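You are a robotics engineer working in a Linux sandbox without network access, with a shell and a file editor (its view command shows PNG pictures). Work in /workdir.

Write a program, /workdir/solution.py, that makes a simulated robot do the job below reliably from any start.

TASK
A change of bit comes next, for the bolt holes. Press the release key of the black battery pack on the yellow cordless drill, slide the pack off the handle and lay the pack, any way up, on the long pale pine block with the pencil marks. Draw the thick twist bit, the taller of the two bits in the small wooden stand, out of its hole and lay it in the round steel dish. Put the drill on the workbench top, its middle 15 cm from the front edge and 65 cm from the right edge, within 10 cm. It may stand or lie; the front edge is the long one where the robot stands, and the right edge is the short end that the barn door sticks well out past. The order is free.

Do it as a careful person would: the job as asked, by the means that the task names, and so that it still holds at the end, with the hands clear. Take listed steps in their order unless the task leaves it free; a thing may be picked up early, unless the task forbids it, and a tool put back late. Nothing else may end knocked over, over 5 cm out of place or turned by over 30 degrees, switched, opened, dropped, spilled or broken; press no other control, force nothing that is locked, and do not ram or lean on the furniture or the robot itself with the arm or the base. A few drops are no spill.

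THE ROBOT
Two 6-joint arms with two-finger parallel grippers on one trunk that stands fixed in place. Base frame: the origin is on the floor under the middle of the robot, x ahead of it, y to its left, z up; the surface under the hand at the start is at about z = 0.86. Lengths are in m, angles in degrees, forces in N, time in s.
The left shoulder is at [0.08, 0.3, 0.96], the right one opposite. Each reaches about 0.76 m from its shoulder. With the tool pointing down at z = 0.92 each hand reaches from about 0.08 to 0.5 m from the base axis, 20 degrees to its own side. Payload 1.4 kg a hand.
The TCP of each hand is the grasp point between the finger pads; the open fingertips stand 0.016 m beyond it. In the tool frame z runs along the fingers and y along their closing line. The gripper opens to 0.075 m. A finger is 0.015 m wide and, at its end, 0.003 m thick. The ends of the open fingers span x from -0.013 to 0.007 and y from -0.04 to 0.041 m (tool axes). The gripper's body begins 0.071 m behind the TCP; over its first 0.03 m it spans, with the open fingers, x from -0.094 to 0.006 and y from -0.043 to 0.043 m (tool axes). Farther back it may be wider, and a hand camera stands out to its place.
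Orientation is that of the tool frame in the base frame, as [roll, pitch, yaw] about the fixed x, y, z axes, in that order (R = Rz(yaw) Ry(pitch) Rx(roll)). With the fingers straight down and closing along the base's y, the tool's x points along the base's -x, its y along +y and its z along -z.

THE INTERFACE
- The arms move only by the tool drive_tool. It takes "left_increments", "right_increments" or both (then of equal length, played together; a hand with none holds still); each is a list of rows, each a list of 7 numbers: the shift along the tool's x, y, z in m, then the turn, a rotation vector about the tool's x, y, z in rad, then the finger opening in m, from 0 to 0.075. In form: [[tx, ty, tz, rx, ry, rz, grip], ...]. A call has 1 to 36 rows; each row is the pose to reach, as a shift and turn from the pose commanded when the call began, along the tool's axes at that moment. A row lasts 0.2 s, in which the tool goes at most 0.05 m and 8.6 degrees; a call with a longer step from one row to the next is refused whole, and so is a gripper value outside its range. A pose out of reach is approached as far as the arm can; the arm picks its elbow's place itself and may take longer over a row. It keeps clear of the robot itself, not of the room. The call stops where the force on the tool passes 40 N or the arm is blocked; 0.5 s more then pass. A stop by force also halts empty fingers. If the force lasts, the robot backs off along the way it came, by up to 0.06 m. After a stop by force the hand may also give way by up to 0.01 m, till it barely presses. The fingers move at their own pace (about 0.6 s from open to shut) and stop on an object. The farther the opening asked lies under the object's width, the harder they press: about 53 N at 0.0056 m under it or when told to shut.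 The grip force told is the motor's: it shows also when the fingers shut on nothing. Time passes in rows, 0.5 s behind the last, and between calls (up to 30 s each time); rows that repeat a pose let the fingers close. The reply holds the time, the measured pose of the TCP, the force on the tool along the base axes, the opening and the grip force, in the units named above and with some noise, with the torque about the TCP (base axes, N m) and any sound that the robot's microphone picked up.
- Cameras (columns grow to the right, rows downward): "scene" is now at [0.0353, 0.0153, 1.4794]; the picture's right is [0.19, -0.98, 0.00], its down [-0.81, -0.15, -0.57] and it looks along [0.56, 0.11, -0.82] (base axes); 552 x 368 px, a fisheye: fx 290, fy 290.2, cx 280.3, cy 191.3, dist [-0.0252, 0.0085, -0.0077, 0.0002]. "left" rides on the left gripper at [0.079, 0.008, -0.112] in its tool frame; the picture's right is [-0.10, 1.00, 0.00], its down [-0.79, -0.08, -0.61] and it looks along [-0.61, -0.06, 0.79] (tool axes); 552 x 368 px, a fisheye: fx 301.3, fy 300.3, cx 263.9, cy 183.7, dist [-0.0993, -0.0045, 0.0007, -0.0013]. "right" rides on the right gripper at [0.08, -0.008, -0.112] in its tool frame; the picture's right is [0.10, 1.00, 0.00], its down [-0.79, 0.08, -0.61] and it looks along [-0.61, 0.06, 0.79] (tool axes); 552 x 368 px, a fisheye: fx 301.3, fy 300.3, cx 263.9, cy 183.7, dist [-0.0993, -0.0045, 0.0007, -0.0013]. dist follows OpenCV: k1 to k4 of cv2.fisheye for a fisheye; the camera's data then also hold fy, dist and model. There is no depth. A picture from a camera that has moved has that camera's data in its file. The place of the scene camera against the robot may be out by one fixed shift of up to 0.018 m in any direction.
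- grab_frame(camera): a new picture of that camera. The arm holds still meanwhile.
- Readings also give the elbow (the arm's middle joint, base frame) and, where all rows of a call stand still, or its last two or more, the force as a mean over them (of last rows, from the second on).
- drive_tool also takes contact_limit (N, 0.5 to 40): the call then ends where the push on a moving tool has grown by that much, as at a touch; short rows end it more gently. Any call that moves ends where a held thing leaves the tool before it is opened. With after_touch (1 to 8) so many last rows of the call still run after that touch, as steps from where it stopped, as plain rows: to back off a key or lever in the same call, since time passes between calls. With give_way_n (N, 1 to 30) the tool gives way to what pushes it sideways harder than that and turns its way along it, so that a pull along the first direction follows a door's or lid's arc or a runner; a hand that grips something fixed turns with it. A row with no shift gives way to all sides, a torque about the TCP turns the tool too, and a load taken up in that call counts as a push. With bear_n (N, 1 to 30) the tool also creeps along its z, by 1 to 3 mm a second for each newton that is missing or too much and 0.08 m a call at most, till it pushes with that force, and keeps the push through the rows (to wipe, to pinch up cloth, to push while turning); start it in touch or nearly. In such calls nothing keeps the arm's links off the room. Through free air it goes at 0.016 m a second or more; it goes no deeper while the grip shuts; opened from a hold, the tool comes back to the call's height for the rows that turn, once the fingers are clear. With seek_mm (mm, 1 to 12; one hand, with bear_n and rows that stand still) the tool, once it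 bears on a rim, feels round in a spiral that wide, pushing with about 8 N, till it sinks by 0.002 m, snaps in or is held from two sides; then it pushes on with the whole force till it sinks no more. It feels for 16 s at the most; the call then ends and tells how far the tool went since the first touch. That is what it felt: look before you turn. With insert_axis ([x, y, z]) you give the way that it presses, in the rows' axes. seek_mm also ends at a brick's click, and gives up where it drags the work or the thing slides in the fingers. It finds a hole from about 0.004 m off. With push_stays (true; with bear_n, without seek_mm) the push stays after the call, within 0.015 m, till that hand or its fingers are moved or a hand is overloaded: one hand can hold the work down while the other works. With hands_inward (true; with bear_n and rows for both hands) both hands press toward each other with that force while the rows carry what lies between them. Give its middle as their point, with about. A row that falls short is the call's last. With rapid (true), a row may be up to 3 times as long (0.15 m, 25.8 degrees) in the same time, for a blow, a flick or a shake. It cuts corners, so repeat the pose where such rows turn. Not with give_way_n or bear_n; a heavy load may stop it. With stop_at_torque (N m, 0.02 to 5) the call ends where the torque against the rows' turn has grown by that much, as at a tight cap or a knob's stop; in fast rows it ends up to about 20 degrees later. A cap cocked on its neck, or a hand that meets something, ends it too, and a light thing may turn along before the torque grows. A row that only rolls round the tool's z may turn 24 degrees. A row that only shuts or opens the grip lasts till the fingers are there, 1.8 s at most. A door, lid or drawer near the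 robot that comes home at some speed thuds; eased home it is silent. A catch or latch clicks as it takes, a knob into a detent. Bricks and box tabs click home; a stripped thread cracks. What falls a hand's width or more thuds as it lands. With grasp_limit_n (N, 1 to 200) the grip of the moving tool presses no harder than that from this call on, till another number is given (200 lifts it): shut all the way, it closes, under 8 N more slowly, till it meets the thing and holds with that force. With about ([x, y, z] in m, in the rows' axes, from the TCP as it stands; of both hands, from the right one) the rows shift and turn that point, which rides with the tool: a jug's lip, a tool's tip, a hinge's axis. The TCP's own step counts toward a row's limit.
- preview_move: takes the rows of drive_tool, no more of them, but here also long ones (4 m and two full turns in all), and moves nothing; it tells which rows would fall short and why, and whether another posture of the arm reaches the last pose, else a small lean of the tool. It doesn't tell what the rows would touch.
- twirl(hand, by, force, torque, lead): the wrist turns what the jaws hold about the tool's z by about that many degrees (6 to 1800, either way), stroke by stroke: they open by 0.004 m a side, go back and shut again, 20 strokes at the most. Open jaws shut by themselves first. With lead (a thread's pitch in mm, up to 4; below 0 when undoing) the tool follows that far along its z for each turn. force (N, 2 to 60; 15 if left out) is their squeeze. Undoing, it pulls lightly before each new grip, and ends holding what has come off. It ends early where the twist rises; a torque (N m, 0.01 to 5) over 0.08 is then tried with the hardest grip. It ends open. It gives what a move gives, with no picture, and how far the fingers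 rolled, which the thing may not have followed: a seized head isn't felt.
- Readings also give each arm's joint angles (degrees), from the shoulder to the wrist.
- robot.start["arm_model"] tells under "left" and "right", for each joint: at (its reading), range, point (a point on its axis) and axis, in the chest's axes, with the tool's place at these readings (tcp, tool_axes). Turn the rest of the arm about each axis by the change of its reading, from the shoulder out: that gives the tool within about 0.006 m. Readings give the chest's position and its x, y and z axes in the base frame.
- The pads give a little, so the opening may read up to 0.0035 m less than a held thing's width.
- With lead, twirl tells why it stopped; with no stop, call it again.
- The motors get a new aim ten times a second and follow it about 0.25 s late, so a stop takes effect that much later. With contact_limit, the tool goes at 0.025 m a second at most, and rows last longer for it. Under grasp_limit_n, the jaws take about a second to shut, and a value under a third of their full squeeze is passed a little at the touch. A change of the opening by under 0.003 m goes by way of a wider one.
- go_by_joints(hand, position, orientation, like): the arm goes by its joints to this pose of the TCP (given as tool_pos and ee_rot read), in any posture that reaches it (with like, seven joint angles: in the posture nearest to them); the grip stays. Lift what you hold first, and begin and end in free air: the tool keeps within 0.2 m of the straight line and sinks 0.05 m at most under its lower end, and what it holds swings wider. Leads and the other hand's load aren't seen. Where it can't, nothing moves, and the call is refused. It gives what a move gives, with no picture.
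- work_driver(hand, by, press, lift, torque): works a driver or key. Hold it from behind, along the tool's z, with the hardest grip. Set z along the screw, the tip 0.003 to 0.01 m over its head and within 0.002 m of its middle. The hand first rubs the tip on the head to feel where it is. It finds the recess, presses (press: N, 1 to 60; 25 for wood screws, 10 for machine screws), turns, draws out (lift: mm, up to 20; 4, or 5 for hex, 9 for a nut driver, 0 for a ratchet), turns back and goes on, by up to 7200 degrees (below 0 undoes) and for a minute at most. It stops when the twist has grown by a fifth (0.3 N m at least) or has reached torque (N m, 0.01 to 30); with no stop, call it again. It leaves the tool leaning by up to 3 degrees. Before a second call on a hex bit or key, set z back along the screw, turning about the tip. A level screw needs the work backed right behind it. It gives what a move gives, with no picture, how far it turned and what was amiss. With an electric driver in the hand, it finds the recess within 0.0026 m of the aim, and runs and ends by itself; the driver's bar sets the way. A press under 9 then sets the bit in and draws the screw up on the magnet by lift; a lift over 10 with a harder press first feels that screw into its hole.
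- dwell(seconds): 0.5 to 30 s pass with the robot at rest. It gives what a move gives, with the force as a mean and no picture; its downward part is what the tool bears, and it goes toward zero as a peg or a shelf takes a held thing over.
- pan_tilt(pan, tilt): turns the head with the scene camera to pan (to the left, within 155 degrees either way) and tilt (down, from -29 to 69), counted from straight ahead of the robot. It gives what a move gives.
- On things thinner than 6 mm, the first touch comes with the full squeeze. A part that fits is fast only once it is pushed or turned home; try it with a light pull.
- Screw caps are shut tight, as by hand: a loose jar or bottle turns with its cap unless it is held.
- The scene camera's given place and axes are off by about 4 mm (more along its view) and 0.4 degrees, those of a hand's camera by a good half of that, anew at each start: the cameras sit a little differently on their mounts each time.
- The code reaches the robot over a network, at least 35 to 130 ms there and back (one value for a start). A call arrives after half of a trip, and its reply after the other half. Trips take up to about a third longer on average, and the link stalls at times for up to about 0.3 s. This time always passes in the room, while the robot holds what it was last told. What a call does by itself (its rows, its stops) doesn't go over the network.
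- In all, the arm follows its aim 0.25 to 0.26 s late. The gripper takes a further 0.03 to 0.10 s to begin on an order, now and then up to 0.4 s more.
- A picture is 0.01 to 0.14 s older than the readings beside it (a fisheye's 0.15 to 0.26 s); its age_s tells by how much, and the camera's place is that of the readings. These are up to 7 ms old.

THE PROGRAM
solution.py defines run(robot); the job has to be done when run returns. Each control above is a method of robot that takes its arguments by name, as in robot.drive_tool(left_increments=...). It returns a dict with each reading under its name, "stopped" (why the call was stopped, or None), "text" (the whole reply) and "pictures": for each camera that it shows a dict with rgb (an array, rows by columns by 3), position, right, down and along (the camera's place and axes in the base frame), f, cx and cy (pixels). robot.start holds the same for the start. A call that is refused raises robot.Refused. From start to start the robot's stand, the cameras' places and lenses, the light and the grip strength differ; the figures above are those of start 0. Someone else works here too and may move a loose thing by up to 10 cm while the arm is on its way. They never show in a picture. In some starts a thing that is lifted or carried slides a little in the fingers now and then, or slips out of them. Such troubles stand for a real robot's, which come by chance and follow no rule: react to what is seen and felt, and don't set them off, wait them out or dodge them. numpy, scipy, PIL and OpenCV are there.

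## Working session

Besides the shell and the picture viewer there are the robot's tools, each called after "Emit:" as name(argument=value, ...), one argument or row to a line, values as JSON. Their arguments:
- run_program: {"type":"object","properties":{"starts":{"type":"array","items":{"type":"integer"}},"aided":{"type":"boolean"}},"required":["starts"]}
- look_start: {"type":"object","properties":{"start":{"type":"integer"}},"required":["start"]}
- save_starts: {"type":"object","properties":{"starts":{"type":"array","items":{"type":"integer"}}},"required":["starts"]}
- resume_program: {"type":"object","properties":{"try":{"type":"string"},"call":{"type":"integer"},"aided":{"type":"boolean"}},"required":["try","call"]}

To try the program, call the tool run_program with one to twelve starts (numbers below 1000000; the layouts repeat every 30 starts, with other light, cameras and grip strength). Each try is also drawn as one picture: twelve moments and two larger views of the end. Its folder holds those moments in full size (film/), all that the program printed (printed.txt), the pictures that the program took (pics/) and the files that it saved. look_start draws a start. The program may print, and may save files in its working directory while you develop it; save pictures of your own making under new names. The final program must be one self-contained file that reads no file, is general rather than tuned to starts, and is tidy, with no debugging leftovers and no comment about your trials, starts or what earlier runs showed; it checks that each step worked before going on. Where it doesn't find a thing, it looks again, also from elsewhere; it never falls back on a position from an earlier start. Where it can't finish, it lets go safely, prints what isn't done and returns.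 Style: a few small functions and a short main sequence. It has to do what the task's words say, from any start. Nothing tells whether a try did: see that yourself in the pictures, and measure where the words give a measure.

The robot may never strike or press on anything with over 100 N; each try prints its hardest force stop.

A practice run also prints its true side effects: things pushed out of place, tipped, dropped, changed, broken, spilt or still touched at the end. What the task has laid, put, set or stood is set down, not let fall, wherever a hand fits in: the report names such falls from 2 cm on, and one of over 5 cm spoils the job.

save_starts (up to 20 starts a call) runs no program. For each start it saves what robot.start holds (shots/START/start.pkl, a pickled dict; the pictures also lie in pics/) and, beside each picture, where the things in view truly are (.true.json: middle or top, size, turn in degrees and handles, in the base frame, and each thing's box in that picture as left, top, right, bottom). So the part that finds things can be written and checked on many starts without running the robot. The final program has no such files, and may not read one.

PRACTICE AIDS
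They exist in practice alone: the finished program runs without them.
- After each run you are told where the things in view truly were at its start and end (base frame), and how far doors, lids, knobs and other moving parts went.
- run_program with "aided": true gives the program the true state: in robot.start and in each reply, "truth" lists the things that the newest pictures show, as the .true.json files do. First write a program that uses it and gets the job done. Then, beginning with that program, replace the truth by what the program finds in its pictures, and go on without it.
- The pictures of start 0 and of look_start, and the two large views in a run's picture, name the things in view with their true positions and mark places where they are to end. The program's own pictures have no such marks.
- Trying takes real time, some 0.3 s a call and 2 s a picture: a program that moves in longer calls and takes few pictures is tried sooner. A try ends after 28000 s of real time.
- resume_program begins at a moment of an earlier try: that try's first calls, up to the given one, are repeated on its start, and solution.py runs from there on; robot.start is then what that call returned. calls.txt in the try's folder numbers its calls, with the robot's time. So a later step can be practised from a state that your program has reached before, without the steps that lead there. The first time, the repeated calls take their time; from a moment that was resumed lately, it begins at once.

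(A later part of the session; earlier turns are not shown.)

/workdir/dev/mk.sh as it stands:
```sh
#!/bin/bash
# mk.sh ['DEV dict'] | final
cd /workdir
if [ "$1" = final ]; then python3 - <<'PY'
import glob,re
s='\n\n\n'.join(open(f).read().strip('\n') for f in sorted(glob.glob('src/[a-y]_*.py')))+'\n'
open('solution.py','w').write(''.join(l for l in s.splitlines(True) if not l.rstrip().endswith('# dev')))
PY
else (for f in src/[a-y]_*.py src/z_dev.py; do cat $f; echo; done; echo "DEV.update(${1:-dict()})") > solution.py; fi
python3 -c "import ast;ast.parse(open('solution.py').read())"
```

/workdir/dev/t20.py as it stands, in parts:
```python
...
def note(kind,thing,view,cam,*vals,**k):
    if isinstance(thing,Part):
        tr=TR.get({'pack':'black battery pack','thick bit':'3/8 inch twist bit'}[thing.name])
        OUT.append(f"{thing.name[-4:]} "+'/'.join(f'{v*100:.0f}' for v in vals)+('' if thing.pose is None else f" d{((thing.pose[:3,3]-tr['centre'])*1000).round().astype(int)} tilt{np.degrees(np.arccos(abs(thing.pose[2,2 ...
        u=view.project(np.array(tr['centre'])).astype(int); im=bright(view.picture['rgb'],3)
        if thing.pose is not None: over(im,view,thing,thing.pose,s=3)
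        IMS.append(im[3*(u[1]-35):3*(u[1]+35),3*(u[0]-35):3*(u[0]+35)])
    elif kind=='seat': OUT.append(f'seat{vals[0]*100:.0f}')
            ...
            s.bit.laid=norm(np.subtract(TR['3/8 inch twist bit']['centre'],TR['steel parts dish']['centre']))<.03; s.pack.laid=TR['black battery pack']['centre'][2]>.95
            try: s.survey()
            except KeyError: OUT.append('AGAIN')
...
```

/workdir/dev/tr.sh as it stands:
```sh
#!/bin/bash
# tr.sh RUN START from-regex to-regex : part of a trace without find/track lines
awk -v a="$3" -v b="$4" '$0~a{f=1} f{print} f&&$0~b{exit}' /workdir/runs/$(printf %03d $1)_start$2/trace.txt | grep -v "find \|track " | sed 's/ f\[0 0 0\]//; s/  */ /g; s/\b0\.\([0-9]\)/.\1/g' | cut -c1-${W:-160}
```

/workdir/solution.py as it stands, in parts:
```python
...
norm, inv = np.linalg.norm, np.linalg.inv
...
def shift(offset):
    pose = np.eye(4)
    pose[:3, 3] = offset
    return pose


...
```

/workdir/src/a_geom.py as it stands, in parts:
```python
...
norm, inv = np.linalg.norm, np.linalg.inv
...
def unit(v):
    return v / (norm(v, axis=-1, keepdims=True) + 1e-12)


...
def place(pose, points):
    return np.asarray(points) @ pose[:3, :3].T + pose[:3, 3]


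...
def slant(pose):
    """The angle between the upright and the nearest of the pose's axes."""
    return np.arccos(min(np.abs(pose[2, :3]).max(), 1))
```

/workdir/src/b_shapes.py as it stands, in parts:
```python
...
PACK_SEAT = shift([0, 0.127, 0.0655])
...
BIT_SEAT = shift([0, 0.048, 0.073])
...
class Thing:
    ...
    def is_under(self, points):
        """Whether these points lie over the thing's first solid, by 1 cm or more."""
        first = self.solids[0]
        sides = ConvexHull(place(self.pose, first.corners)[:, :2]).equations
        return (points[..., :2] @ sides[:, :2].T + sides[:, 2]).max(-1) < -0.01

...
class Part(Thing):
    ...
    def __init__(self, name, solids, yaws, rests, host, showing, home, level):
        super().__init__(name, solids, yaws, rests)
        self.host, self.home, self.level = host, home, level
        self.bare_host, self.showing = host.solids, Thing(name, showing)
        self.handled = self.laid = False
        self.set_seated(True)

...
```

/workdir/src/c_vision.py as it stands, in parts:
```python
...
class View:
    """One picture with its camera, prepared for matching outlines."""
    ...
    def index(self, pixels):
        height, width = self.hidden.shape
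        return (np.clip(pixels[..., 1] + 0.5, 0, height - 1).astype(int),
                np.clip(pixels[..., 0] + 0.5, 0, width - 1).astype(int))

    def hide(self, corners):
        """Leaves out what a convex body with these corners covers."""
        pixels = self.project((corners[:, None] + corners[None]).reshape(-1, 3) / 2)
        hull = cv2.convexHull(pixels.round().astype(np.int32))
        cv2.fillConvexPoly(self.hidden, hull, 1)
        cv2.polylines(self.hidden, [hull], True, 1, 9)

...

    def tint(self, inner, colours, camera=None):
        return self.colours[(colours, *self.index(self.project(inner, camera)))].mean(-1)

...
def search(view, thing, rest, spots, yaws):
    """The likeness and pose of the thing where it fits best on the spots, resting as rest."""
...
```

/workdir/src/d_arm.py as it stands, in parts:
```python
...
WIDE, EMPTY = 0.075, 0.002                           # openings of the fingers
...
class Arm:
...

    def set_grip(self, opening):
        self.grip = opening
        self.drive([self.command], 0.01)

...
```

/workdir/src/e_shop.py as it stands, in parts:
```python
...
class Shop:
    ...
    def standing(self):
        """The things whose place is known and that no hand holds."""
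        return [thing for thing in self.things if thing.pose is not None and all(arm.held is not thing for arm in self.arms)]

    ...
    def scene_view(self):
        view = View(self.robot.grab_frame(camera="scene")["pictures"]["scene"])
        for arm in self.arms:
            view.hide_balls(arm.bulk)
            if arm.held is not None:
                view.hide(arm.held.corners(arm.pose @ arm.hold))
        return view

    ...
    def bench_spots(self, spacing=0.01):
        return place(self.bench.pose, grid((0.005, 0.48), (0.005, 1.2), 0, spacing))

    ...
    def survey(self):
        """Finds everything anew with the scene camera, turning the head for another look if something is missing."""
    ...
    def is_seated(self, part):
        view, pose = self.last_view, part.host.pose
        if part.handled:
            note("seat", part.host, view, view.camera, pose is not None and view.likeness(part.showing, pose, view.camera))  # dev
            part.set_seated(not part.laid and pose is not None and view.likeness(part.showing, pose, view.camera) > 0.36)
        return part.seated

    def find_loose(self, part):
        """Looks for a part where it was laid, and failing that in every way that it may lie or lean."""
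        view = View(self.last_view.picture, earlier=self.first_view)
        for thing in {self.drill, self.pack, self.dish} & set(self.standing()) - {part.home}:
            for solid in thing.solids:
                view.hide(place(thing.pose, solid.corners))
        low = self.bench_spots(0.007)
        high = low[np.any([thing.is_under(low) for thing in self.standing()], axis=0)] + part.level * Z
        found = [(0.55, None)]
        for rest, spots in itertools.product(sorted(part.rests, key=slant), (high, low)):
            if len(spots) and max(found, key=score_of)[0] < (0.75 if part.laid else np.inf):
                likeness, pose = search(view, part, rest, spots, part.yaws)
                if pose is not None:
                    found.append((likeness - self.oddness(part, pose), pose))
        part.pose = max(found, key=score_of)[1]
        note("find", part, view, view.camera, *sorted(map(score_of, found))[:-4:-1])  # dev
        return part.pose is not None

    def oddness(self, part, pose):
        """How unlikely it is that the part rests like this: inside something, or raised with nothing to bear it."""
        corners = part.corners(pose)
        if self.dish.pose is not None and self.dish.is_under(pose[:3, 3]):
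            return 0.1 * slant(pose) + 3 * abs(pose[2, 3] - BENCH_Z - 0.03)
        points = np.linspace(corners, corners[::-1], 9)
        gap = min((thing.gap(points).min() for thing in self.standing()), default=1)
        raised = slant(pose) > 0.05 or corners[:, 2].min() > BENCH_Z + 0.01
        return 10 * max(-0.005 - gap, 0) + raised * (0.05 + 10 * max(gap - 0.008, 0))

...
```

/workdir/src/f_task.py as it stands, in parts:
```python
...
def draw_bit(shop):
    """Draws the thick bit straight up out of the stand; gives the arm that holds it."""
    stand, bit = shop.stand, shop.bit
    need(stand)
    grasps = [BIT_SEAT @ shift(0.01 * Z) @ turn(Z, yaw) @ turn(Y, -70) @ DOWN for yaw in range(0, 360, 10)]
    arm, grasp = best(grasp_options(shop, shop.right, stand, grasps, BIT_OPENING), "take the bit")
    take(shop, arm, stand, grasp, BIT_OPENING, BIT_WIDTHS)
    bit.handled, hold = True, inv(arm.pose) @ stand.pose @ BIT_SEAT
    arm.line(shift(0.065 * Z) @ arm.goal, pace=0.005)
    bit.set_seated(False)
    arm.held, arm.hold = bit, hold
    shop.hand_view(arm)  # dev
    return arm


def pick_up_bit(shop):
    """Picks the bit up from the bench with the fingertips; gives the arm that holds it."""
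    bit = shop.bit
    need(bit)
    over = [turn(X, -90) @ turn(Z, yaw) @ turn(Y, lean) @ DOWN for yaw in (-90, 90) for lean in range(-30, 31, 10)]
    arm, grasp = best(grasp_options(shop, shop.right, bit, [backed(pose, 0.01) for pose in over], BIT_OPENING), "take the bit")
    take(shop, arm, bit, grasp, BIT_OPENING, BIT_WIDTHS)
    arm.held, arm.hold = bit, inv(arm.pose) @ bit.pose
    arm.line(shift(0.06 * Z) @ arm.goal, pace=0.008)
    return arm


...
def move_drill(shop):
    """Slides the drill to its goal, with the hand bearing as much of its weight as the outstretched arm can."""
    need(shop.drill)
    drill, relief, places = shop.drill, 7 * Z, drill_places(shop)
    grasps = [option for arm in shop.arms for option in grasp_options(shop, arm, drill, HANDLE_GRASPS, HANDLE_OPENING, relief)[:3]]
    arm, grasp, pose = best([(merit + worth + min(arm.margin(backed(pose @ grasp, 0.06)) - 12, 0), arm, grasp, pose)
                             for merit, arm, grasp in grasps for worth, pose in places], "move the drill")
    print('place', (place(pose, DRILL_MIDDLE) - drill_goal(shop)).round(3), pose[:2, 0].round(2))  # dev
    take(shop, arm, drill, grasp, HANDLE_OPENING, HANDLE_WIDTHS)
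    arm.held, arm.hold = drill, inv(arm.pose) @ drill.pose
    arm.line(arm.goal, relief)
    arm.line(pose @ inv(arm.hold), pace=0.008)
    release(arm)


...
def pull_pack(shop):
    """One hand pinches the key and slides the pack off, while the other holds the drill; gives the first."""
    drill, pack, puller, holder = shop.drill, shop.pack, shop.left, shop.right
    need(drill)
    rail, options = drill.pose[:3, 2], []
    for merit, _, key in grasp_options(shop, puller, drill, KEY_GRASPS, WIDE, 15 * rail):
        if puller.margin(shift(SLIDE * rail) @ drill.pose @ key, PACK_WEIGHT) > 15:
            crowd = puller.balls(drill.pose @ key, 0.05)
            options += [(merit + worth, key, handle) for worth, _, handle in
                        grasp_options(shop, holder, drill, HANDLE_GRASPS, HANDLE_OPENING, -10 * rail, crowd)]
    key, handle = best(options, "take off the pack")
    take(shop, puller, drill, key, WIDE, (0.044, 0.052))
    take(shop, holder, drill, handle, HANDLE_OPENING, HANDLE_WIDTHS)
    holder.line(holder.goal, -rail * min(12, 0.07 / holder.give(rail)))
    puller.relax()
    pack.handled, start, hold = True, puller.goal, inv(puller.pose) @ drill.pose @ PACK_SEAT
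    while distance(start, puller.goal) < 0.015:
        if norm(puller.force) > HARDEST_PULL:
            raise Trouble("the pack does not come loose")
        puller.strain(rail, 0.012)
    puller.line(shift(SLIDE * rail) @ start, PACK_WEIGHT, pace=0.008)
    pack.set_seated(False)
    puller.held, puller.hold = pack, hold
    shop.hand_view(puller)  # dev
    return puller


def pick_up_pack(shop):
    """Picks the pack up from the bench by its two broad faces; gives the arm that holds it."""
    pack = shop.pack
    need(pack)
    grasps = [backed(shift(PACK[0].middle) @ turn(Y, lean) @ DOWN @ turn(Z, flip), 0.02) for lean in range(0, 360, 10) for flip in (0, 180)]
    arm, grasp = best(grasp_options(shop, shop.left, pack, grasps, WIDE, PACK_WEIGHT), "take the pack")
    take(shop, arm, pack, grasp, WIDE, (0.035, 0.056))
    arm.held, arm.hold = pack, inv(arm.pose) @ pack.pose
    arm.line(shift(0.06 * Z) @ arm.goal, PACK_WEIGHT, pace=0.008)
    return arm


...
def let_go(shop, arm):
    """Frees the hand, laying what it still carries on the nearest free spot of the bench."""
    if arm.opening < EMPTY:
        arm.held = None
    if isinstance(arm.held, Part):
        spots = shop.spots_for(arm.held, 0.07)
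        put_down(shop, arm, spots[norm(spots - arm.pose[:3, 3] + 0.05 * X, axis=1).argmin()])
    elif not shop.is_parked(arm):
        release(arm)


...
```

View /workdir/start0/pics/000_scene.png

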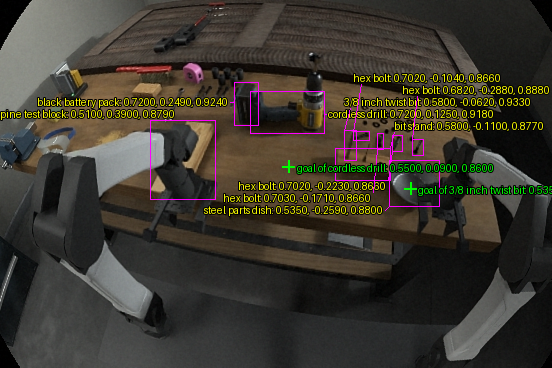

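```bash
cd /workdir; cp -r src dev/src_018pre; python3 - <<'E'
import re
p='src/e_shop.py'; s=open(p).read()
a=s.index('    def find_loose'); b=s.index('    def oddness')
s=s[:a]+'''    def find_loose(self, part):
        """Looks for a part in every way that it may lie or lean, ever farther from where it left the hand."""
        view = View(self.last_view.picture, earlier=self.first_view)
        for thing in {self.drill, self.pack, self.dish} & set(self.standing()) - {part.home}:
            for solid in thing.solids:
                view.hide(place(thing.pose, solid.corners))
        spots, found = self.bench_spots(0.007), [(0.5, None)]
        away = norm((spots - part.left_at)[:, :2], axis=1)
        for inner, outer, most_slant in ((0, 0.04 * part.laid, 0.05), (0, 0.2, 1), (0.2, 2, 0.05)):
            low = spots[(inner <= away) & (away < outer)]
            high = low[np.any([thing.is_under(low) for thing in self.standing()], axis=0)] + part.level * Z
            for rest, level in itertools.product(part.rests, (high, low)):
                likeness, pose = search(view, part, rest, level, part.yaws) if len(level) and slant(rest) < most_slant else (0, None)
                if pose is not None:
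                    found.append((0.4 + (likeness - 0.4) * view.fullness(part, pose) - self.oddness(part, pose), pose))
            part.pose = max(found, key=score_of)[1]
            if part.pose is not None:
                break
        note("find", part, view, view.camera, *sorted(map(score_of, found))[:-4:-1])  # dev
        return part.pose is not None

'''+s[b:]
open(p,'w').write(s)
p='src/c_vision.py'; s=open(p).read()
s=s.replace('''    def tint(self''','''    def fullness(self, thing, pose):
        """How long the thing looks, as a share of its length when seen from the side."""
        corners, sight = thing.corners(pose), unit(pose[:3, 3] - self.camera[:3, 3])
        spans = corners[:, None] - corners[None]
        return norm(np.cross(spans, sight), axis=2).max() / norm(spans, axis=2).max()

    def tint(self''')
open(p,'w').write(s)
p='src/b_shapes.py'; s=open(p).read()
s=s.replace("        self.handled = self.laid = False\n","        self.handled, self.laid, self.left_at = False, False, None\n")
open(p,'w').write(s)
p='dev/t20.py'; s=open(p).read()
s=s.replace("            try: s.survey()","            s.bit.left_at=np.add(TR['3/8 inch twist bit']['centre'],[.01,.01,0] if s.bit.laid else [.03,.05,0]); s.pack.left_at=np.add(TR['black battery pack']['centre'],[.01,.01,0] if s.pack.laid else [.03,.05,0])\n            try: s.survey()")
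open(p,'w').write(s)
E
cd dev; time python3 t20.py 017_start2:1,4,5 017_start5 016_start1 016_start3
```

```text
017_start2 0 14s  [0, 0, 0]
017_start2 1 11s seat11 bit 102/100/99 d[-3 -9 -4] tilt70/66 [0, 0, 0]
017_start2 4 13s seat8 bit 104/100/98 d[-2 -9 -4] tilt70/66 [0, 1, 0]
017_start2 5 16s seat32 pack 63/62/59 d[ -7 -12 -1] tilt30/30 seat11 bit 104/100/99 d[-2 -9 -4] tilt70/66 [0, 1, 0]
017_start5 0 8s  [0, 0, 0]
017_start5 1 5s seat13 bit 90/90/85 d[-10 10 0] tilt90/90 [0, 0, 0]
017_start5 2 11s seat13 bit 85/78/74 d[-33 5 0] tilt90/90 [0, 1, 0]
017_start5 3 39s seat22 pack 84/84/70 d[-14 7 0] tilt0/1 seat8 bit 85/68/67 d[-33 5 0] tilt90/90 [0, 1, 0]
017_start5 4 10s seat12 pack 89/89/88 d[ 14 26 -37] tilt0/1 seat8 bit 86/84/73 d[-17 13 11] tilt80/90 [0, 1, 1]
016_start1 0 11s  [0, 0, 0]
016_start1 1 4s seat16 bit 53/50/47 d[-9 10 3] tilt90/84 [1, 0, 0]
016_start1 2 7s seat17 bit 52/50/44 d[-11 10 3] tilt90/84 [1, 1, 0]
016_start1 3 20s seat18 pack 93/93/87 d[-1 10 1] tilt0/1 seat12 bit 52/50/48 d[-9 10 3] tilt90/84 [1, 1, 1]
016_start3 0 11s  [0, 0, 0]
016_start3 1 2s seat17 bit 55/50/50 d[-10 8 0] tilt90/85 [1, 0, 0]
016_start3 2 9s seat17 bit 58/52/50 d[-11 8 0] tilt90/85 [1, 1, 0]
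016_start3 3 28s seat21 pack 84/84/83 d[ 26 28 -37] tilt0/1 seat17 bit 58/50/49 d[-3 -5 0] tilt90/85 [1, 1, 1]
real	3m41.253s
user	3m44.497s
sys	0m1.329s
```

View /workdir/pics/m.png

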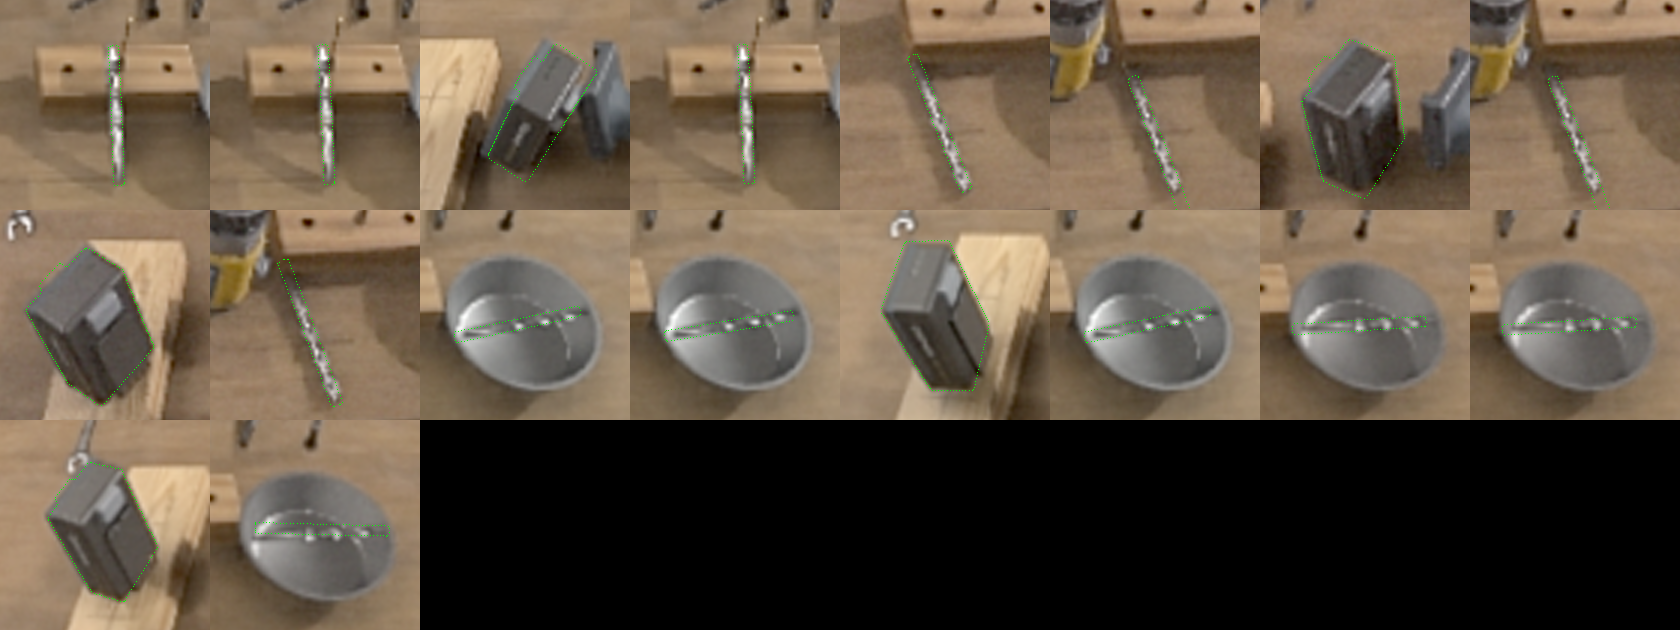

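```bash
cd /workdir; python3 - <<'E'
p='src/e_shop.py'; s=open(p).read()
a=s.index('        spots, found = self.bench_spots(0.007)'); b=s.index('    def oddness')
s=s[:a]+'''        spots = self.bench_spots(0.007)
        away = norm((spots - part.last_pose[:3, 3])[:, :2], axis=1)
        borne = np.any([thing.is_under(spots) for thing in self.standing()], axis=0)
        for radius, most_slant, enough in ((0.04 * part.laid, 0.05, 0.44), (0.2, 1, 0.55), (2, 0.05, 0.7)):
            levels = spots[(away < radius) & ~borne], spots[(away < radius) & borne] + part.level * Z
            found = [search(view, part, rest, level, part.yaws) for rest in part.rests for level in levels
                     if len(level) and slant(rest) < most_slant]
            rated = [(0.4 + (likeness - 0.4) * view.fullness(part, pose) - self.oddness(part, pose), pose)
                     for likeness, pose in found if pose is not None]
            part.pose = max([(enough, None)] + rated, key=score_of)[1]
            note("find", part, view, view.camera, *sorted(map(score_of, rated))[:-4:-1])  # dev
            if part.pose is not None:
                part.last_pose = part.pose
                return True
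        return False

'''+s[b:]
s=s.replace("        if part.handled:\n","        if part.last_pose is not None:\n")
open(p,'w').write(s)
p='src/b_shapes.py'; s=open(p).read()
s=s.replace("        self.handled, self.laid, self.left_at = False, False, None\n","        self.last_pose = None             # where it was last seen or let go, once a hand has had it\n        self.laid = False\n")
open(p,'w').write(s)
p='src/d_arm.py'; s=open(p).read()
s=s.replace('''    def set_grip(self''','''    def take_up(self, thing, hold):
        self.held, self.hold, thing.laid = thing, hold, False

    def give_up(self):
        """Notes where the held thing leaves the hand, and whether it was held to the end."""
        if self.held is not None:
            self.held.pose = self.held.last_pose = self.pose @ self.hold
            self.held.laid, self.held = self.opening > EMPTY, None

    def set_grip(self''')
open(p,'w').write(s)
p='src/f_task.py'; s=open(p).read()
s=s.replace('''    if arm.held is not None:
        arm.held.pose, arm.held.laid, arm.held = arm.pose @ arm.hold, True, None
''','''    arm.give_up()
''')
s=s.replace('''    bit.handled, hold = True, inv(arm.pose) @ stand.pose @ BIT_SEAT
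''','''    bit.last_pose = stand.pose @ BIT_SEAT
    hold = inv(arm.pose) @ bit.last_pose
''')
s=s.replace("    arm.held, arm.hold = bit, hold\n","    arm.take_up(bit, hold)\n")
s=s.replace("    arm.held, arm.hold = bit, inv(arm.pose) @ bit.pose\n","    arm.take_up(bit, inv(arm.pose) @ bit.pose)\n")
s=s.replace("    arm.held, arm.hold = drill, inv(arm.pose) @ drill.pose\n","    arm.take_up(drill, inv(arm.pose) @ drill.pose)\n")
s=s.replace("    arm.held, arm.hold = pack, inv(arm.pose) @ pack.pose\n","    arm.take_up(pack, inv(arm.pose) @ pack.pose)\n")
s=s.replace("    puller.held, puller.hold = pack, hold\n","    puller.take_up(pack, hold)\n")
s=s.replace('''    pack.handled, start, hold = True, puller.goal, inv(puller.pose) @ drill.pose @ PACK_SEAT
''','''    pack.last_pose = drill.pose @ PACK_SEAT
    start, hold = puller.goal, inv(puller.pose) @ pack.last_pose
''')
s=s.replace('''    if arm.opening < EMPTY:
        arm.held = None
''','''    if arm.opening < EMPTY:
        arm.give_up()
''')
open(p,'w').write(s)
p='dev/t20.py'; s=open(p).read()
s=s.replace("s.bit.left_at=np.add(","s.bit.last_pose=shift(np.add(").replace("[.03,.05,0]); s.pack.left_at=np.add(","[.03,.05,0])) if s.bit.handled else None; s.pack.last_pose=shift(np.add(").replace("else [.03,.05,0])\n","else [.03,.05,0])) if s.pack.handled else None\n")
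open(p,'w').write(s)
E
grep -n handled src/*; dev/mk.sh; tail -2 solution.py; cd dev; python3 t20.py 016_start3:3
```

```text
DEV.update(dict())
016_start3 0 11s  [0, 0, 0]
016_start3 3 23s seat21 pack 87/87/83 d[ 27 30 -37] tilt0/1 seat14 bit 58/31 d[-3 -5 0] tilt90/85 [1, 1, 1]
```

Emit:
run_program(
  starts=[6,7,11,23,9,10],
  aided=true,
)

```text
start 6: the program ran to its end; ended at 287 s after 143 calls; force stops 0; side effects: none; picture: runs/018_start6/film.png
truly, at the start (base frame, m): cordless drill middle [0.72, 0.125, 0.918], turned -180.0 degrees; black battery pack middle [0.72, 0.249, 0.924], turned -180.0 degrees; pine test block middle [0.51, 0.39, 0.879], turned -90.0 degrees; 3/8 inch twist bit middle [0.58, -0.062, 0.933], turned 180.0 degrees; steel parts dish middle [0.535, -0.259, 0.88], turned 180.0 degrees; workbench top top [0.695, 0.39, 0.86], turned -180.0 degrees; bit stand middle [0.58, -0.11, 0.877], turned -90.0 degrees; 1/8 inch pilot bit middle [0.58, -0.11, 0.915], turned 180.0 degrees; hex bolt middle [0.682, -0.288, 0.888], turned -163.0 degrees; hex bolt middle [0.702, -0.223, 0.866], turned -109.0 degrees; hex bolt middle [0.703, -0.171, 0.866], turned 83.0 degrees; hex nut middle [0.738, -0.282, 0.864], turned 180.0 degrees; hex bolt middle [0.702, -0.104, 0.866], turned -143.0 degrees; hex nut middle [0.751, -0.194, 0.864], turned -134.0 degrees; flat washer middle [0.778, -0.161, 0.861], turned -125.0 degrees; hex nut middle [0.774, -0.122, 0.864], turned -111.0 degrees
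truly, at the end (base frame, m): cordless drill middle [0.54, 0.125, 0.918], turned 176.0 degrees; black battery pack middle [0.501, 0.387, 0.954], turned -179.0 degrees; pine test block middle [0.51, 0.39, 0.879], turned -90.0 degrees; 3/8 inch twist bit middle [0.539, -0.261, 0.893], turned 145.0 degrees; steel parts dish middle [0.536, -0.257, 0.88], turned 175.0 degrees; workbench top top [0.695, 0.39, 0.86], turned -180.0 degrees; black battery pack release key middle [0.502, 0.363, 0.999], turned to -0.0 degrees (shut 0.0, open 9.0)
truly, parts that move: black battery pack release key turns from 0 (shut) to 9 (open) degrees: -0 at the start, -0 to 9 on the way, -0 at the end; drill gear slider slides from 0 (shut) to 12 (open) mm: -0 at the start, -0 to -0 on the way, -0 at the end; drill clutch collar turns from 0 (shut) to 240 (open) degrees: 0 at the start, 0 to 0 on the way, 0 at the end; drill chuck turns from 0 (shut) to 360 (open) degrees: 0 at the start, 0 to 0 on the way, -0 at the end; chuck sleeve turns from 0 (shut) to 180 (open) degrees: 0 at the start, 0 to 0 on the way, 0 at the end; drill direction switch slides from -5 (shut) to 5 (open) mm: 5 at the start, 5 to 5 on the way, 5 at the end; drill trigger slides from 0 (shut) to 9 (open) mm: -0 at the start, -0 to -0 on the way, -0 at the end
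All done.

start 7: the program ran to its end; ended at 549 s after 209 calls; force stops 0; side effects: battery is still touched; battery latch is still touched; picture: runs/018_start7/film.png
truly, at the start (base frame, m): cordless drill middle [0.67, 0.075, 0.918], turned -180.0 degrees; black battery pack middle [0.67, 0.199, 0.924], turned -180.0 degrees; pine test block middle [0.46, 0.34, 0.879], turned -90.0 degrees; 3/8 inch twist bit middle [0.53, -0.112, 0.933], turned 180.0 degrees; steel parts dish middle [0.485, -0.309, 0.88], turned 180.0 degrees; workbench top top [0.645, 0.34, 0.86], turned -180.0 degrees; bit stand middle [0.53, -0.16, 0.877], turned -90.0 degrees; 1/8 inch pilot bit middle [0.53, -0.16, 0.915], turned 180.0 degrees; black battery pack release key middle [0.67, 0.177, 0.97], turned to -0.0 degrees (shut 0.0, open 9.0); drill trigger middle [0.67, 0.062, 0.935], slid to -0.0 (shut 0.0, open 0.009); hex bolt middle [0.632, -0.338, 0.888], turned -163.0 degrees; drill direction switch middle [0.665, 0.039, 0.923], slid to 0.005 (shut -0.005, open 0.005); hex bolt middle [0.652, -0.273, 0.866], turned -109.0 degrees; hex bolt middle [0.653, -0.221, 0.866], turned 83.0 degrees; drill clutch collar middle [0.67, 0.003, 0.992], turned to 0.0 degrees (shut 0.0, open 240.0); hex bolt middle [0.652, -0.154, 0.866], turned -143.0 degrees
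truly, at the end (base frame, m): cordless drill middle [0.513, 0.072, 0.918], turned 167.0 degrees; black battery pack middle [0.25, 0.487, 1.056], turned -130.0 degrees; pine test block middle [0.46, 0.34, 0.879], turned -90.0 degrees; 3/8 inch twist bit middle [0.488, -0.302, 0.89], turned -121.0 degrees; steel parts dish middle [0.483, -0.307, 0.88], turned 178.0 degrees; workbench top top [0.645, 0.34, 0.86], turned -180.0 degrees; black battery pack release key middle [0.276, 0.494, 1.099], turned to 1.8 degrees (shut 0.0, open 9.0)
truly, parts that move: black battery pack release key turns from 0 (shut) to 9 (open) degrees: -0 at the start, -0 to 9 on the way, 1.8 at the end; drill trigger slides from 0 (shut) to 9 (open) mm: -0 at the start, -0 to -0 on the way, -0 at the end; drill direction switch slides from -5 (shut) to 5 (open) mm: 5 at the start, 5 to 5 on the way, 5 at the end; drill clutch collar turns from 0 (shut) to 240 (open) degrees: 0 at the start, 0 to 0 on the way, 0 at the end; drill chuck turns from 0 (shut) to 360 (open) degrees: 0 at the start, 0 to 0 on the way, -0 at the end; drill gear slider slides from 0 (shut) to 12 (open) mm: -0 at the start, -0 to -0 on the way, -0 at the end; chuck sleeve turns from 0 (shut) to 180 (open) degrees: 0 at the start, 0 to 0 on the way, 0 at the end
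Setback: a pose was out of the left hand's reach
Setback: the left hand did not get to its goal
Setback: the pack was not found
Setback: the left hand did not get to its goal
Setback: the pack was not found
Setback: the left hand did not get to its goal
Setback: there is no safe way to take the pack
Setback: the left hand did not get to its goal
Not done: the pack is not on the pine block

start 11: the program ran to its end; ended at 307 s after 141 calls; force stops 0; side effects: none; picture: runs/018_start11/film.png
truly, at the start (base frame, m): cordless drill middle [0.72, 0.075, 0.918], turned -180.0 degrees; black battery pack middle [0.72, 0.199, 0.924], turned -180.0 degrees; pine test block middle [0.51, 0.34, 0.879], turned -90.0 degrees; 3/8 inch twist bit middle [0.58, -0.112, 0.933], turned 180.0 degrees; steel parts dish middle [0.535, -0.309, 0.88], turned 180.0 degrees; workbench top top [0.695, 0.34, 0.86], turned -180.0 degrees; bit stand middle [0.58, -0.16, 0.877], turned -90.0 degrees; 1/8 inch pilot bit middle [0.58, -0.16, 0.915], turned 180.0 degrees; hex bolt middle [0.682, -0.338, 0.888], turned -163.0 degrees; hex bolt middle [0.702, -0.273, 0.866], turned -109.0 degrees; hex bolt middle [0.703, -0.221, 0.866], turned 83.0 degrees; hex bolt middle [0.702, -0.154, 0.866], turned -143.0 degrees; hex nut middle [0.738, -0.332, 0.864], turned 180.0 degrees; hex nut middle [0.751, -0.244, 0.864], turned -134.0 degrees; hex nut middle [0.768, -0.269, 0.864], turned -157.0 degrees; flat washer middle [0.786, -0.322, 0.861], turned -169.0 degrees
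truly, at the end (base frame, m): cordless drill middle [0.519, 0.064, 0.918], turned 169.0 degrees; black battery pack middle [0.489, 0.337, 0.954], turned 169.0 degrees; pine test block middle [0.51, 0.34, 0.879], turned -90.0 degrees; 3/8 inch twist bit middle [0.537, -0.311, 0.893], turned 163.0 degrees; steel parts dish middle [0.535, -0.307, 0.88], turned -180.0 degrees; workbench top top [0.695, 0.34, 0.86], turned -180.0 degrees; black battery pack release key middle [0.484, 0.314, 0.999], turned to -0.0 degrees (shut 0.0, open 9.0)
truly, parts that move: drill gear slider slides from 0 (shut) to 12 (open) mm: -0 at the start, -0 to -0 on the way, -0 at the end; drill clutch collar turns from 0 (shut) to 240 (open) degrees: 0 at the start, 0 to 0 on the way, 0 at the end; drill chuck turns from 0 (shut) to 360 (open) degrees: 0 at the start, 0 to 0 on the way, -0 at the end; chuck sleeve turns from 0 (shut) to 180 (open) degrees: 0 at the start, 0 to 0 on the way, 0 at the end; drill direction switch slides from -5 (shut) to 5 (open) mm: 5 at the start, 5 to 5 on the way, 5 at the end; drill trigger slides from 0 (shut) to 9 (open) mm: -0 at the start, -0 to -0 on the way, -0 at the end; black battery pack release key turns from 0 (shut) to 9 (open) degrees: -0 at the start, -0 to 9 on the way, -0 at the end
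All done.

start 23: the program ran to its end; ended at 289 s after 141 calls; force stops 0; side effects: none; picture: runs/018_start23/film.png
truly, at the start (base frame, m): cordless drill middle [0.62, -0.025, 0.918], turned -180.0 degrees; black battery pack middle [0.62, 0.099, 0.924], turned -180.0 degrees; pine test block middle [0.41, 0.24, 0.879], turned -90.0 degrees; 3/8 inch twist bit middle [0.48, -0.212, 0.933], turned 180.0 degrees; steel parts dish middle [0.435, -0.409, 0.88], turned 180.0 degrees; workbench top top [0.595, 0.24, 0.86], turned -180.0 degrees; bit stand middle [0.48, -0.26, 0.877], turned -90.0 degrees; 9/16 inch spanner middle [0.665, 0.395, 0.864], turned -172.0 degrees; hex bolt middle [0.603, -0.321, 0.866], turned 83.0 degrees; hex bolt middle [0.602, -0.254, 0.866], turned -143.0 degrees; hex bolt middle [0.582, -0.438, 0.888], turned -163.0 degrees; hex bolt middle [0.602, -0.373, 0.866], turned -109.0 degrees; hex nut middle [0.651, -0.344, 0.864], turned -134.0 degrees; lag screw middle [0.718, 0.327, 0.866], turned -93.0 degrees; drill gear slider middle [0.62, -0.133, 0.916], slid to -0.0 (shut 0.0, open 0.012); lag screw middle [0.718, 0.297, 0.866], turned -91.0 degrees
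truly, at the end (base frame, m): cordless drill middle [0.461, -0.045, 0.918], turned 166.0 degrees; black battery pack middle [0.406, 0.237, 0.954], turned 164.0 degrees; pine test block middle [0.41, 0.24, 0.879], turned -90.0 degrees; 3/8 inch twist bit middle [0.436, -0.413, 0.893], turned 174.0 degrees; steel parts dish middle [0.435, -0.41, 0.88], turned 176.0 degrees; workbench top top [0.595, 0.24, 0.86], turned -180.0 degrees; black battery pack release key middle [0.399, 0.214, 0.999], turned to -0.0 degrees (shut 0.0, open 9.0); 1/8 inch pilot bit middle [0.478, -0.261, 0.915], turned -178.0 degrees; bit stand middle [0.478, -0.261, 0.877], turned -88.0 degrees; safety goggles middle [0.42, 0.84, 0.897], turned -80.0 degrees; hex bolt middle [0.582, -0.438, 0.888], turned -163.0 degrees; hex bolt middle [0.602, -0.373, 0.866], turned -109.0 degrees; chuck sleeve middle [0.444, -0.116, 1.031], turned to 0.0 degrees (shut 0.0, open 180.0); drill chuck middle [0.444, -0.116, 1.03], turned to -0.0 degrees (shut 0.0, open 360.0); 35 mm Forstner bit middle [0.444, -0.115, 1.074], turned 166.0 degrees
truly, parts that move: drill gear slider slides from 0 (shut) to 12 (open) mm: -0 at the start, -0 to -0 on the way, -0 at the end; drill clutch collar turns from 0 (shut) to 240 (open) degrees: 0 at the start, 0 to 0 on the way, 0 at the end; chuck sleeve turns from 0 (shut) to 180 (open) degrees: 0 at the start, 0 to 0 on the way, 0 at the end; drill chuck turns from 0 (shut) to 360 (open) degrees: 0 at the start, 0 to 0 on the way, -0 at the end; drill direction switch slides from -5 (shut) to 5 (open) mm: 5 at the start, 5 to 5 on the way, 5 at the end; drill trigger slides from 0 (shut) to 9 (open) mm: -0 at the start, -0 to -0 on the way, -0 at the end; black battery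 pack release key turns from 0 (shut) to 9 (open) degrees: -0 at the start, -0 to 9 on the way, -0 at the end
All done.

start 9: the program ran to its end; ended at 296 s after 140 calls; force stops 0; side effects: none; picture: runs/018_start9/film.png
truly, at the start (base frame, m): cordless drill middle [0.72, 0.125, 0.918], turned -180.0 degrees; black battery pack middle [0.72, 0.249, 0.924], turned -180.0 degrees; pine test block middle [0.51, 0.39, 0.879], turned -90.0 degrees; 3/8 inch twist bit middle [0.58, -0.062, 0.933], turned 180.0 degrees; steel parts dish middle [0.535, -0.259, 0.88], turned 180.0 degrees; workbench top top [0.695, 0.39, 0.86], turned -180.0 degrees; bit stand middle [0.58, -0.11, 0.877], turned -90.0 degrees; 1/8 inch pilot bit middle [0.58, -0.11, 0.915], turned 180.0 degrees; hex bolt middle [0.682, -0.288, 0.888], turned -163.0 degrees; hex bolt middle [0.702, -0.223, 0.866], turned -109.0 degrees; hex bolt middle [0.703, -0.171, 0.866], turned 83.0 degrees; hex nut middle [0.738, -0.282, 0.864], turned 180.0 degrees; hex bolt middle [0.702, -0.104, 0.866], turned -143.0 degrees; hex nut middle [0.751, -0.194, 0.864], turned -134.0 degrees; hex nut middle [0.768, -0.219, 0.864], turned -157.0 degrees; flat washer middle [0.778, -0.161, 0.861], turned -125.0 degrees
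truly, at the end (base frame, m): cordless drill middle [0.534, 0.109, 0.918], turned 170.0 degrees; black battery pack middle [0.495, 0.373, 0.954], turned 167.0 degrees; pine test block middle [0.51, 0.39, 0.879], turned -90.0 degrees; 3/8 inch twist bit middle [0.536, -0.262, 0.89], turned 175.0 degrees; steel parts dish middle [0.535, -0.259, 0.88], turned 178.0 degrees; workbench top top [0.695, 0.39, 0.86], turned -180.0 degrees; black battery pack release key middle [0.49, 0.35, 0.999], turned to -0.0 degrees (shut 0.0, open 9.0)
truly, parts that move: drill gear slider slides from 0 (shut) to 12 (open) mm: -0 at the start, -0 to -0 on the way, -0 at the end; drill clutch collar turns from 0 (shut) to 240 (open) degrees: 0 at the start, 0 to 0 on the way, 0 at the end; drill chuck turns from 0 (shut) to 360 (open) degrees: 0 at the start, 0 to 0 on the way, 0 at the end; chuck sleeve turns from 0 (shut) to 180 (open) degrees: 0 at the start, 0 to 0 on the way, 0 at the end; drill direction switch slides from -5 (shut) to 5 (open) mm: 5 at the start, 5 to 5 on the way, 5 at the end; drill trigger slides from 0 (shut) to 9 (open) mm: -0 at the start, -0 to -0 on the way, -0 at the end; black battery pack release key turns from 0 (shut) to 9 (open) degrees: -0 at the start, -0 to 9 on the way, -0 at the end
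All done.

start 10: the program ran to its end; ended at 298 s after 141 calls; force stops 0; side effects: none; picture: runs/018_start10/film.png
truly, at the start (base frame, m): cordless drill middle [0.67, 0.075, 0.918], turned -180.0 degrees; black battery pack middle [0.67, 0.199, 0.924], turned -180.0 degrees; pine test block middle [0.46, 0.34, 0.879], turned -90.0 degrees; 3/8 inch twist bit middle [0.53, -0.112, 0.933], turned 180.0 degrees; steel parts dish middle [0.485, -0.309, 0.88], turned 180.0 degrees; workbench top top [0.645, 0.34, 0.86], turned -180.0 degrees; bit stand middle [0.53, -0.16, 0.877], turned -90.0 degrees; 1/8 inch pilot bit middle [0.53, -0.16, 0.915], turned 180.0 degrees; black battery pack release key middle [0.67, 0.177, 0.97], turned to -0.0 degrees (shut 0.0, open 9.0); hex bolt middle [0.632, -0.338, 0.888], turned -163.0 degrees; drill trigger middle [0.67, 0.062, 0.935], slid to -0.0 (shut 0.0, open 0.009); drill direction switch middle [0.665, 0.039, 0.923], slid to 0.005 (shut -0.005, open 0.005); hex bolt middle [0.652, -0.273, 0.866], turned -109.0 degrees; hex bolt middle [0.653, -0.221, 0.866], turned 83.0 degrees; drill clutch collar middle [0.67, 0.003, 0.992], turned to 0.0 degrees (shut 0.0, open 240.0); hex bolt middle [0.652, -0.154, 0.866], turned -143.0 degrees
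truly, at the end (base frame, m): cordless drill middle [0.517, 0.051, 0.918], turned 176.0 degrees; black battery pack middle [0.453, 0.331, 0.954], turned -179.0 degrees; pine test block middle [0.46, 0.34, 0.879], turned -90.0 degrees; 3/8 inch twist bit middle [0.485, -0.311, 0.89], turned 133.0 degrees; steel parts dish middle [0.485, -0.307, 0.88], turned 180.0 degrees; workbench top top [0.645, 0.34, 0.86], turned -180.0 degrees; black battery pack release key middle [0.453, 0.308, 0.999], turned to -0.0 degrees (shut 0.0, open 9.0)
truly, parts that move: black battery pack release key turns from 0 (shut) to 9 (open) degrees: -0 at the start, -0 to 9 on the way, -0 at the end; drill trigger slides from 0 (shut) to 9 (open) mm: -0 at the start, -0 to -0 on the way, -0 at the end; drill direction switch slides from -5 (shut) to 5 (open) mm: 5 at the start, 5 to 5 on the way, 5 at the end; drill clutch collar turns from 0 (shut) to 240 (open) degrees: 0 at the start, 0 to 0 on the way, 0 at the end; drill chuck turns from 0 (shut) to 360 (open) degrees: 0 at the start, 0 to 0 on the way, -0 at the end; drill gear slider slides from 0 (shut) to 12 (open) mm: -0 at the start, -0 to -0 on the way, -0 at the end; chuck sleeve turns from 0 (shut) to 180 (open) degrees: 0 at the start, 0 to 0 on the way, 0 at the end
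All done.
```

```bash
cd /workdir; W=200 dev/tr.sh 18 7 "best take off" "Setback: the pack was not found"; grep -c "!" runs/018*/trace.txt; grep -h "!" runs/018*/trace.txt | sed 's/.*!//' | sort | uniq -c
```

```text
best take off the pack 1.9
take drill left [[-.82, .0, .57, -.0], [.0, 1.0, .0, .12], [-.57, .0, -.82, .12]]
#77 t177 l [.465 .222 1.062] e[-6 1 0][0 0 0] F[-5 1 -3] o75.1
[27] sight drill [.505 .075 .859] [ -2. 1. -14.] .42 [-6 8 4][-0. 2.6 .8]
#81 t185 l [.503 .21 1.019] e[-1 1 7][0 -1 0] F[1 1 2] o75.1
#82 t186 l [.504 .209 1.012] e[0 0 0][0 0 0] F[-1 0 1] o75.1
[28] sight drill [.507 .075 .859] [ -2. 0. -12.] .38 [ 4 0 -3][0. 1.3 0. ]
#85 t190 l [.506 .209 .997] e[1 0 -11][0 2 0] F[0 1 -1] o75.1
#86 t193 l [.53 .203 .973] e[1 0 1][0 0 0] F[-1 1 1] o75.1
#89 t195 l [.532 .203 .973] e[2 0 2][-1 0 0] F[-2 2 1] o49.3 ! ['heard: click']
#90 t196 l [.532 .203 .973] e[0 1 0][0 0 0] F[1 0 0] o49.3
take drill right [[.37, -.5, .78, -.0], [-.91, .0, .42, .04], [-.21, -.87, -.45, .04]]
#91 t206 r [.367 .049 1.056] e[-52 -43 107][1 2 -3] F[-1 -3 0] o67.6
#92 t208 r [.419 .091 .957] e[-1 -1 8][1 0 0] F[-1 1 3] o67.6
[30] sight drill [.51 .078 .859] [ -2. 0. -11.] .35 [-16 11 6][ 4.8 1.4 -1. ]
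#96 t217 r [.47 .105 .922] e[-3 -3 2][0 0 0] F[-4 -5 1] o67.6
#97 t218 r [.472 .108 .923] e[-1 0 2][0 0 0] F[-3 -3 1] o67.6
[31] sight drill [.509 .081 .859] [ -2. 0. -12.] .34 [ 3 0 -3][-.4 -2.2 -.2]
#100 t224 r [.478 .115 .923] e[1 2 4][0 -1 0] F[-5 -7 0] o67.6
#101 t227 r [.516 .126 .903] e[1 2 5][1 -1 0] F[-5 -5 0] o67.6
#102 t228 r [.516 .125 .901] e[1 2 4][0 0 0] F[-4 -4 1] o67.6
#103 t229 r [.516 .125 .901] e[1 2 4][0 0 0] F[-2 -2 2] o67.6
#104 t230 r [.516 .125 .901] e[1 2 4][0 0 0] F[-3 -2 4] o67.6
#107 t232 r [.515 .125 .897] e[-1 2 -1][0 0 1] F[-1 1 3] o48.7
#108 t233 r [.514 .125 .897] e[0 0 0][0 0 0] F[-4 -4 0] o48.7
#109 t235 r [.514 .126 .895] e[-1 1 -2][0 0 1] f[0 0 -9] F[0 1 12] o48.7
#110 t236 l [.532 .204 .973] e[0 0 0][0 0 0] F[-1 0 0] o49.3
#111 t237 l [.533 .204 .974] e[1 1 1][0 0 0] f[0 0 2] F[3 -1 -1] o49.3
#112 t238 l [.533 .204 .975] e[1 1 1][0 0 0] f[0 0 5] F[0 -1 -6] o49.3 P[537 194 924 169 1]
#113 t240 l [.533 .204 .976] e[1 0 1][0 0 0] f[0 0 7] F[0 0 -8] o49.3
#114 t241 l [.533 .204 .976] e[1 1 0][0 0 0] f[0 0 9] F[-1 0 -12] o49.3
#115 t242 l [.533 .204 .977] e[1 1 1][0 0 0] f[0 0 11] F[-1 -1 -14] o49.3
#116 t244 l [.534 .205 .997] e[2 2 20][0 -2 0] f[0 0 14] F[5 -1 -8] o49.3 P[538 194 944 169 2] ! ['heard: pop']
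#117 t247 l [.525 .208 1.077] e[-9 1 4][0 1 0] f[0 0 6] F[-1 0 -6] o49.3 P[527 196 1026 169 1]
#120 t252 l [.447 .339 1.035] e[-3 -2 -4][0 2 0] f[0 0 6] F[4 2 -3] o49.3 P[448 323 985 169 3]
best lay the pack down 27.4
#124 t256 l [.445 .338 1.024] e[-4 -1 -4][0 2 1] f[0 0 6] F[5 1 -3] o49.3 P[447 325 974 166 1]
#125 t257 l [.448 .339 1.028] e[-1 0 1][0 0 0] f[0 0 6] F[5 0 -3] o49.3 P[452 325 978 166 1]
#126 t260 l [.443 .339 1.003] e[-6 0 -4][0 1 0] F[0 0 2] o49.3 P[446 325 955 166 1]
#127 t261 l [.442 .339 1.003] e[-1 0 0][0 0 0] F[0 -1 1] o49.3
#128 t262 l [.442 .339 1.003] e[-1 0 0][0 0 0] F[0 -1 1] o75.1
#129 t264 l [.407 .349 1.055] e[2 -1 -6][0 1 0] F[1 0 -2] o75.1 D[513 73 918 167 1]
#130 t266 r [.516 .127 .897] e[3 1 2][0 -1 0] F[-2 -2 -1] o48.4
#131 t267 r [.516 .127 .897] e[0 0 0][0 0 0] F[-2 -2 1] o48.4
#132 t268 r [.518 .126 .901] e[1 0 5][0 -1 0] F[-2 -3 0] o68.4
#133 t271 r [.459 .11 .923] e[3 1 -6][0 0 0] F[4 3 -1] o68.4
#134 t272 l [.407 .348 1.056] e[0 -1 0][0 0 0] F[2 0 1] o75.1
#135 t273 l [.407 .348 1.056] e[0 -1 0][0 0 0] F[1 1 1] o75.1
#136 t275 l [.371 .359 1.107] e[2 -1 -6][0 1 0] F[0 -1 -2] o75.1
#137 t279 l [.202 .499 1.062] e[2 -1 2][0 0 -1] F[1 0 2] o75.1
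#138 t288 r [.247 -.469 1.134] e[47 31 74][-8 3 20] F[0 1 -2] o68.4
#139 t291 r [.2 -.498 1.063] e[0 2 3][0 0 0] F[0 -1 2] o68.4
[37] seat drill [.506 .075 .859] [ -2. 1. -15.] .17
[39] seat bit stand [ .523 -.151 .86 ] [0. 0. 1.] .16
best take the pack 5.3
take pack left [[-.5, .0, .87, -.02], [.0, 1.0, .0, -.0], [-.87, .0, -.5, .01]]
#143 t302 l [.362 .381 .983] e[0 2 1][0 1 1] F[2 2 1] o75.1
[42] sight pack [.467 .351 .947] [ -2. 11. -14.] .35 [-3 24 1][-2.4 3. -.8]
#147 t308 l [.415 .367 .992] e[-1 1 -1][0 -1 0] F[-6 -1 -3] o75.1
[43] sight pack [.452 .349 .956] [ -1. 4. -22.] .59 [ 3 -2 -4][ .4 .4 -1.9]
#150 t313 l [.404 .37 .991] e[1 -1 -2][0 1 0] F[3 0 1] o75.1
#151 t315 l [.436 .356 .969] e[-1 0 2][0 0 0] F[-2 1 1] o75.1
#154 t318 l [.436 .357 .968] e[-1 1 1][0 0 0] F[-4 -1 -1] o52.2 P[446 325 954 164 0]
#155 t319 l [.436 .357 .968] e[0 1 0][0 0 0] F[-2 0 0] o52.2
#156 t323 l [.429 .355 1.015] e[-7 -2 -13][0 3 0] f[0 0 6] F[0 0 -10] o51.9 P[437 324 999 164 3]
#157 t332 l [.381 .354 1.361] e[-356 867 361][8 -30 0] f[0 0 6] F[0 2 -6] o51.9 P[398 326 1346 159 31]
#158 t338 l [.261 .304 1.576] e[-476 817 576][8 -70 3] f[0 0 6] F[-1 -1 -6] o51.9 P[287 272 1570 134 71] ! ['left hand out of reach, approached as far as the arm can: row 27 (row 27: the arm is stretc
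Setback: a pose was out of the left hand's reach
best lay the pack down 24.6
#159 t346 l [.496 .277 1.2 ] e[149 -19 264][-54 -40 32] F[-6 3 -14] o51.9 P[508 255 1185 148 55]
#160 t352 l [.413 .298 .971] e[66 2 35][-3 -5 1] F[3 0 -3] o51.9 P[422 283 964 157 91]
#161 t353 l [.404 .298 .966] e[57 2 30][-2 -4 2] F[4 -2 -6] o51.9 P[413 284 959 161 91]
#162 t354 l [.402 .299 .967] e[55 4 31][-2 -4 2] F[4 -2 -6] o51.9 P[411 285 960 162 91]
#163 t355 l [.401 .3 .966] e[54 4 30][-2 -4 1] F[4 -3 -5] o51.9
Setback: the left hand did not get to its goal
#164 t362 l [.242 .496 1.073] e[42 -4 13][-3 -5 2] F[2 1 -2] o51.9 P[250 461 1058 -127 27]
[48] seat drill [.506 .075 .859] [ -2. 1. -15.] .17
[52] seat bit stand [ .523 -.151 .86 ] [0. 0. 1.] .16
[58] seat drill [.504 .076 .859] [ -2. 1. -15.] .14
[62] seat bit stand [ .521 -.149 .86 ] [0. 0. 0.] .14
[68] seat drill [.508 .073 .859] [ -2. 1. -15.] .17
[72] seat bit stand [ .524 -.153 .86 ] [0. 0. 1.] .12
Setback: the pack was not found
runs/018_start10/trace.txt:2
runs/018_start11/trace.txt:2
runs/018_start23/trace.txt:2
runs/018_start6/trace.txt:2
runs/018_start7/trace.txt:3
runs/018_start9/trace.txt:2
      6  ['heard: click']
      6  ['heard: pop']
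      1  ['left hand out of reach, approached as far as the arm can: row 27 (row 27: the arm is stretched; short by 0.007 m and 3.0 degrees)']
```

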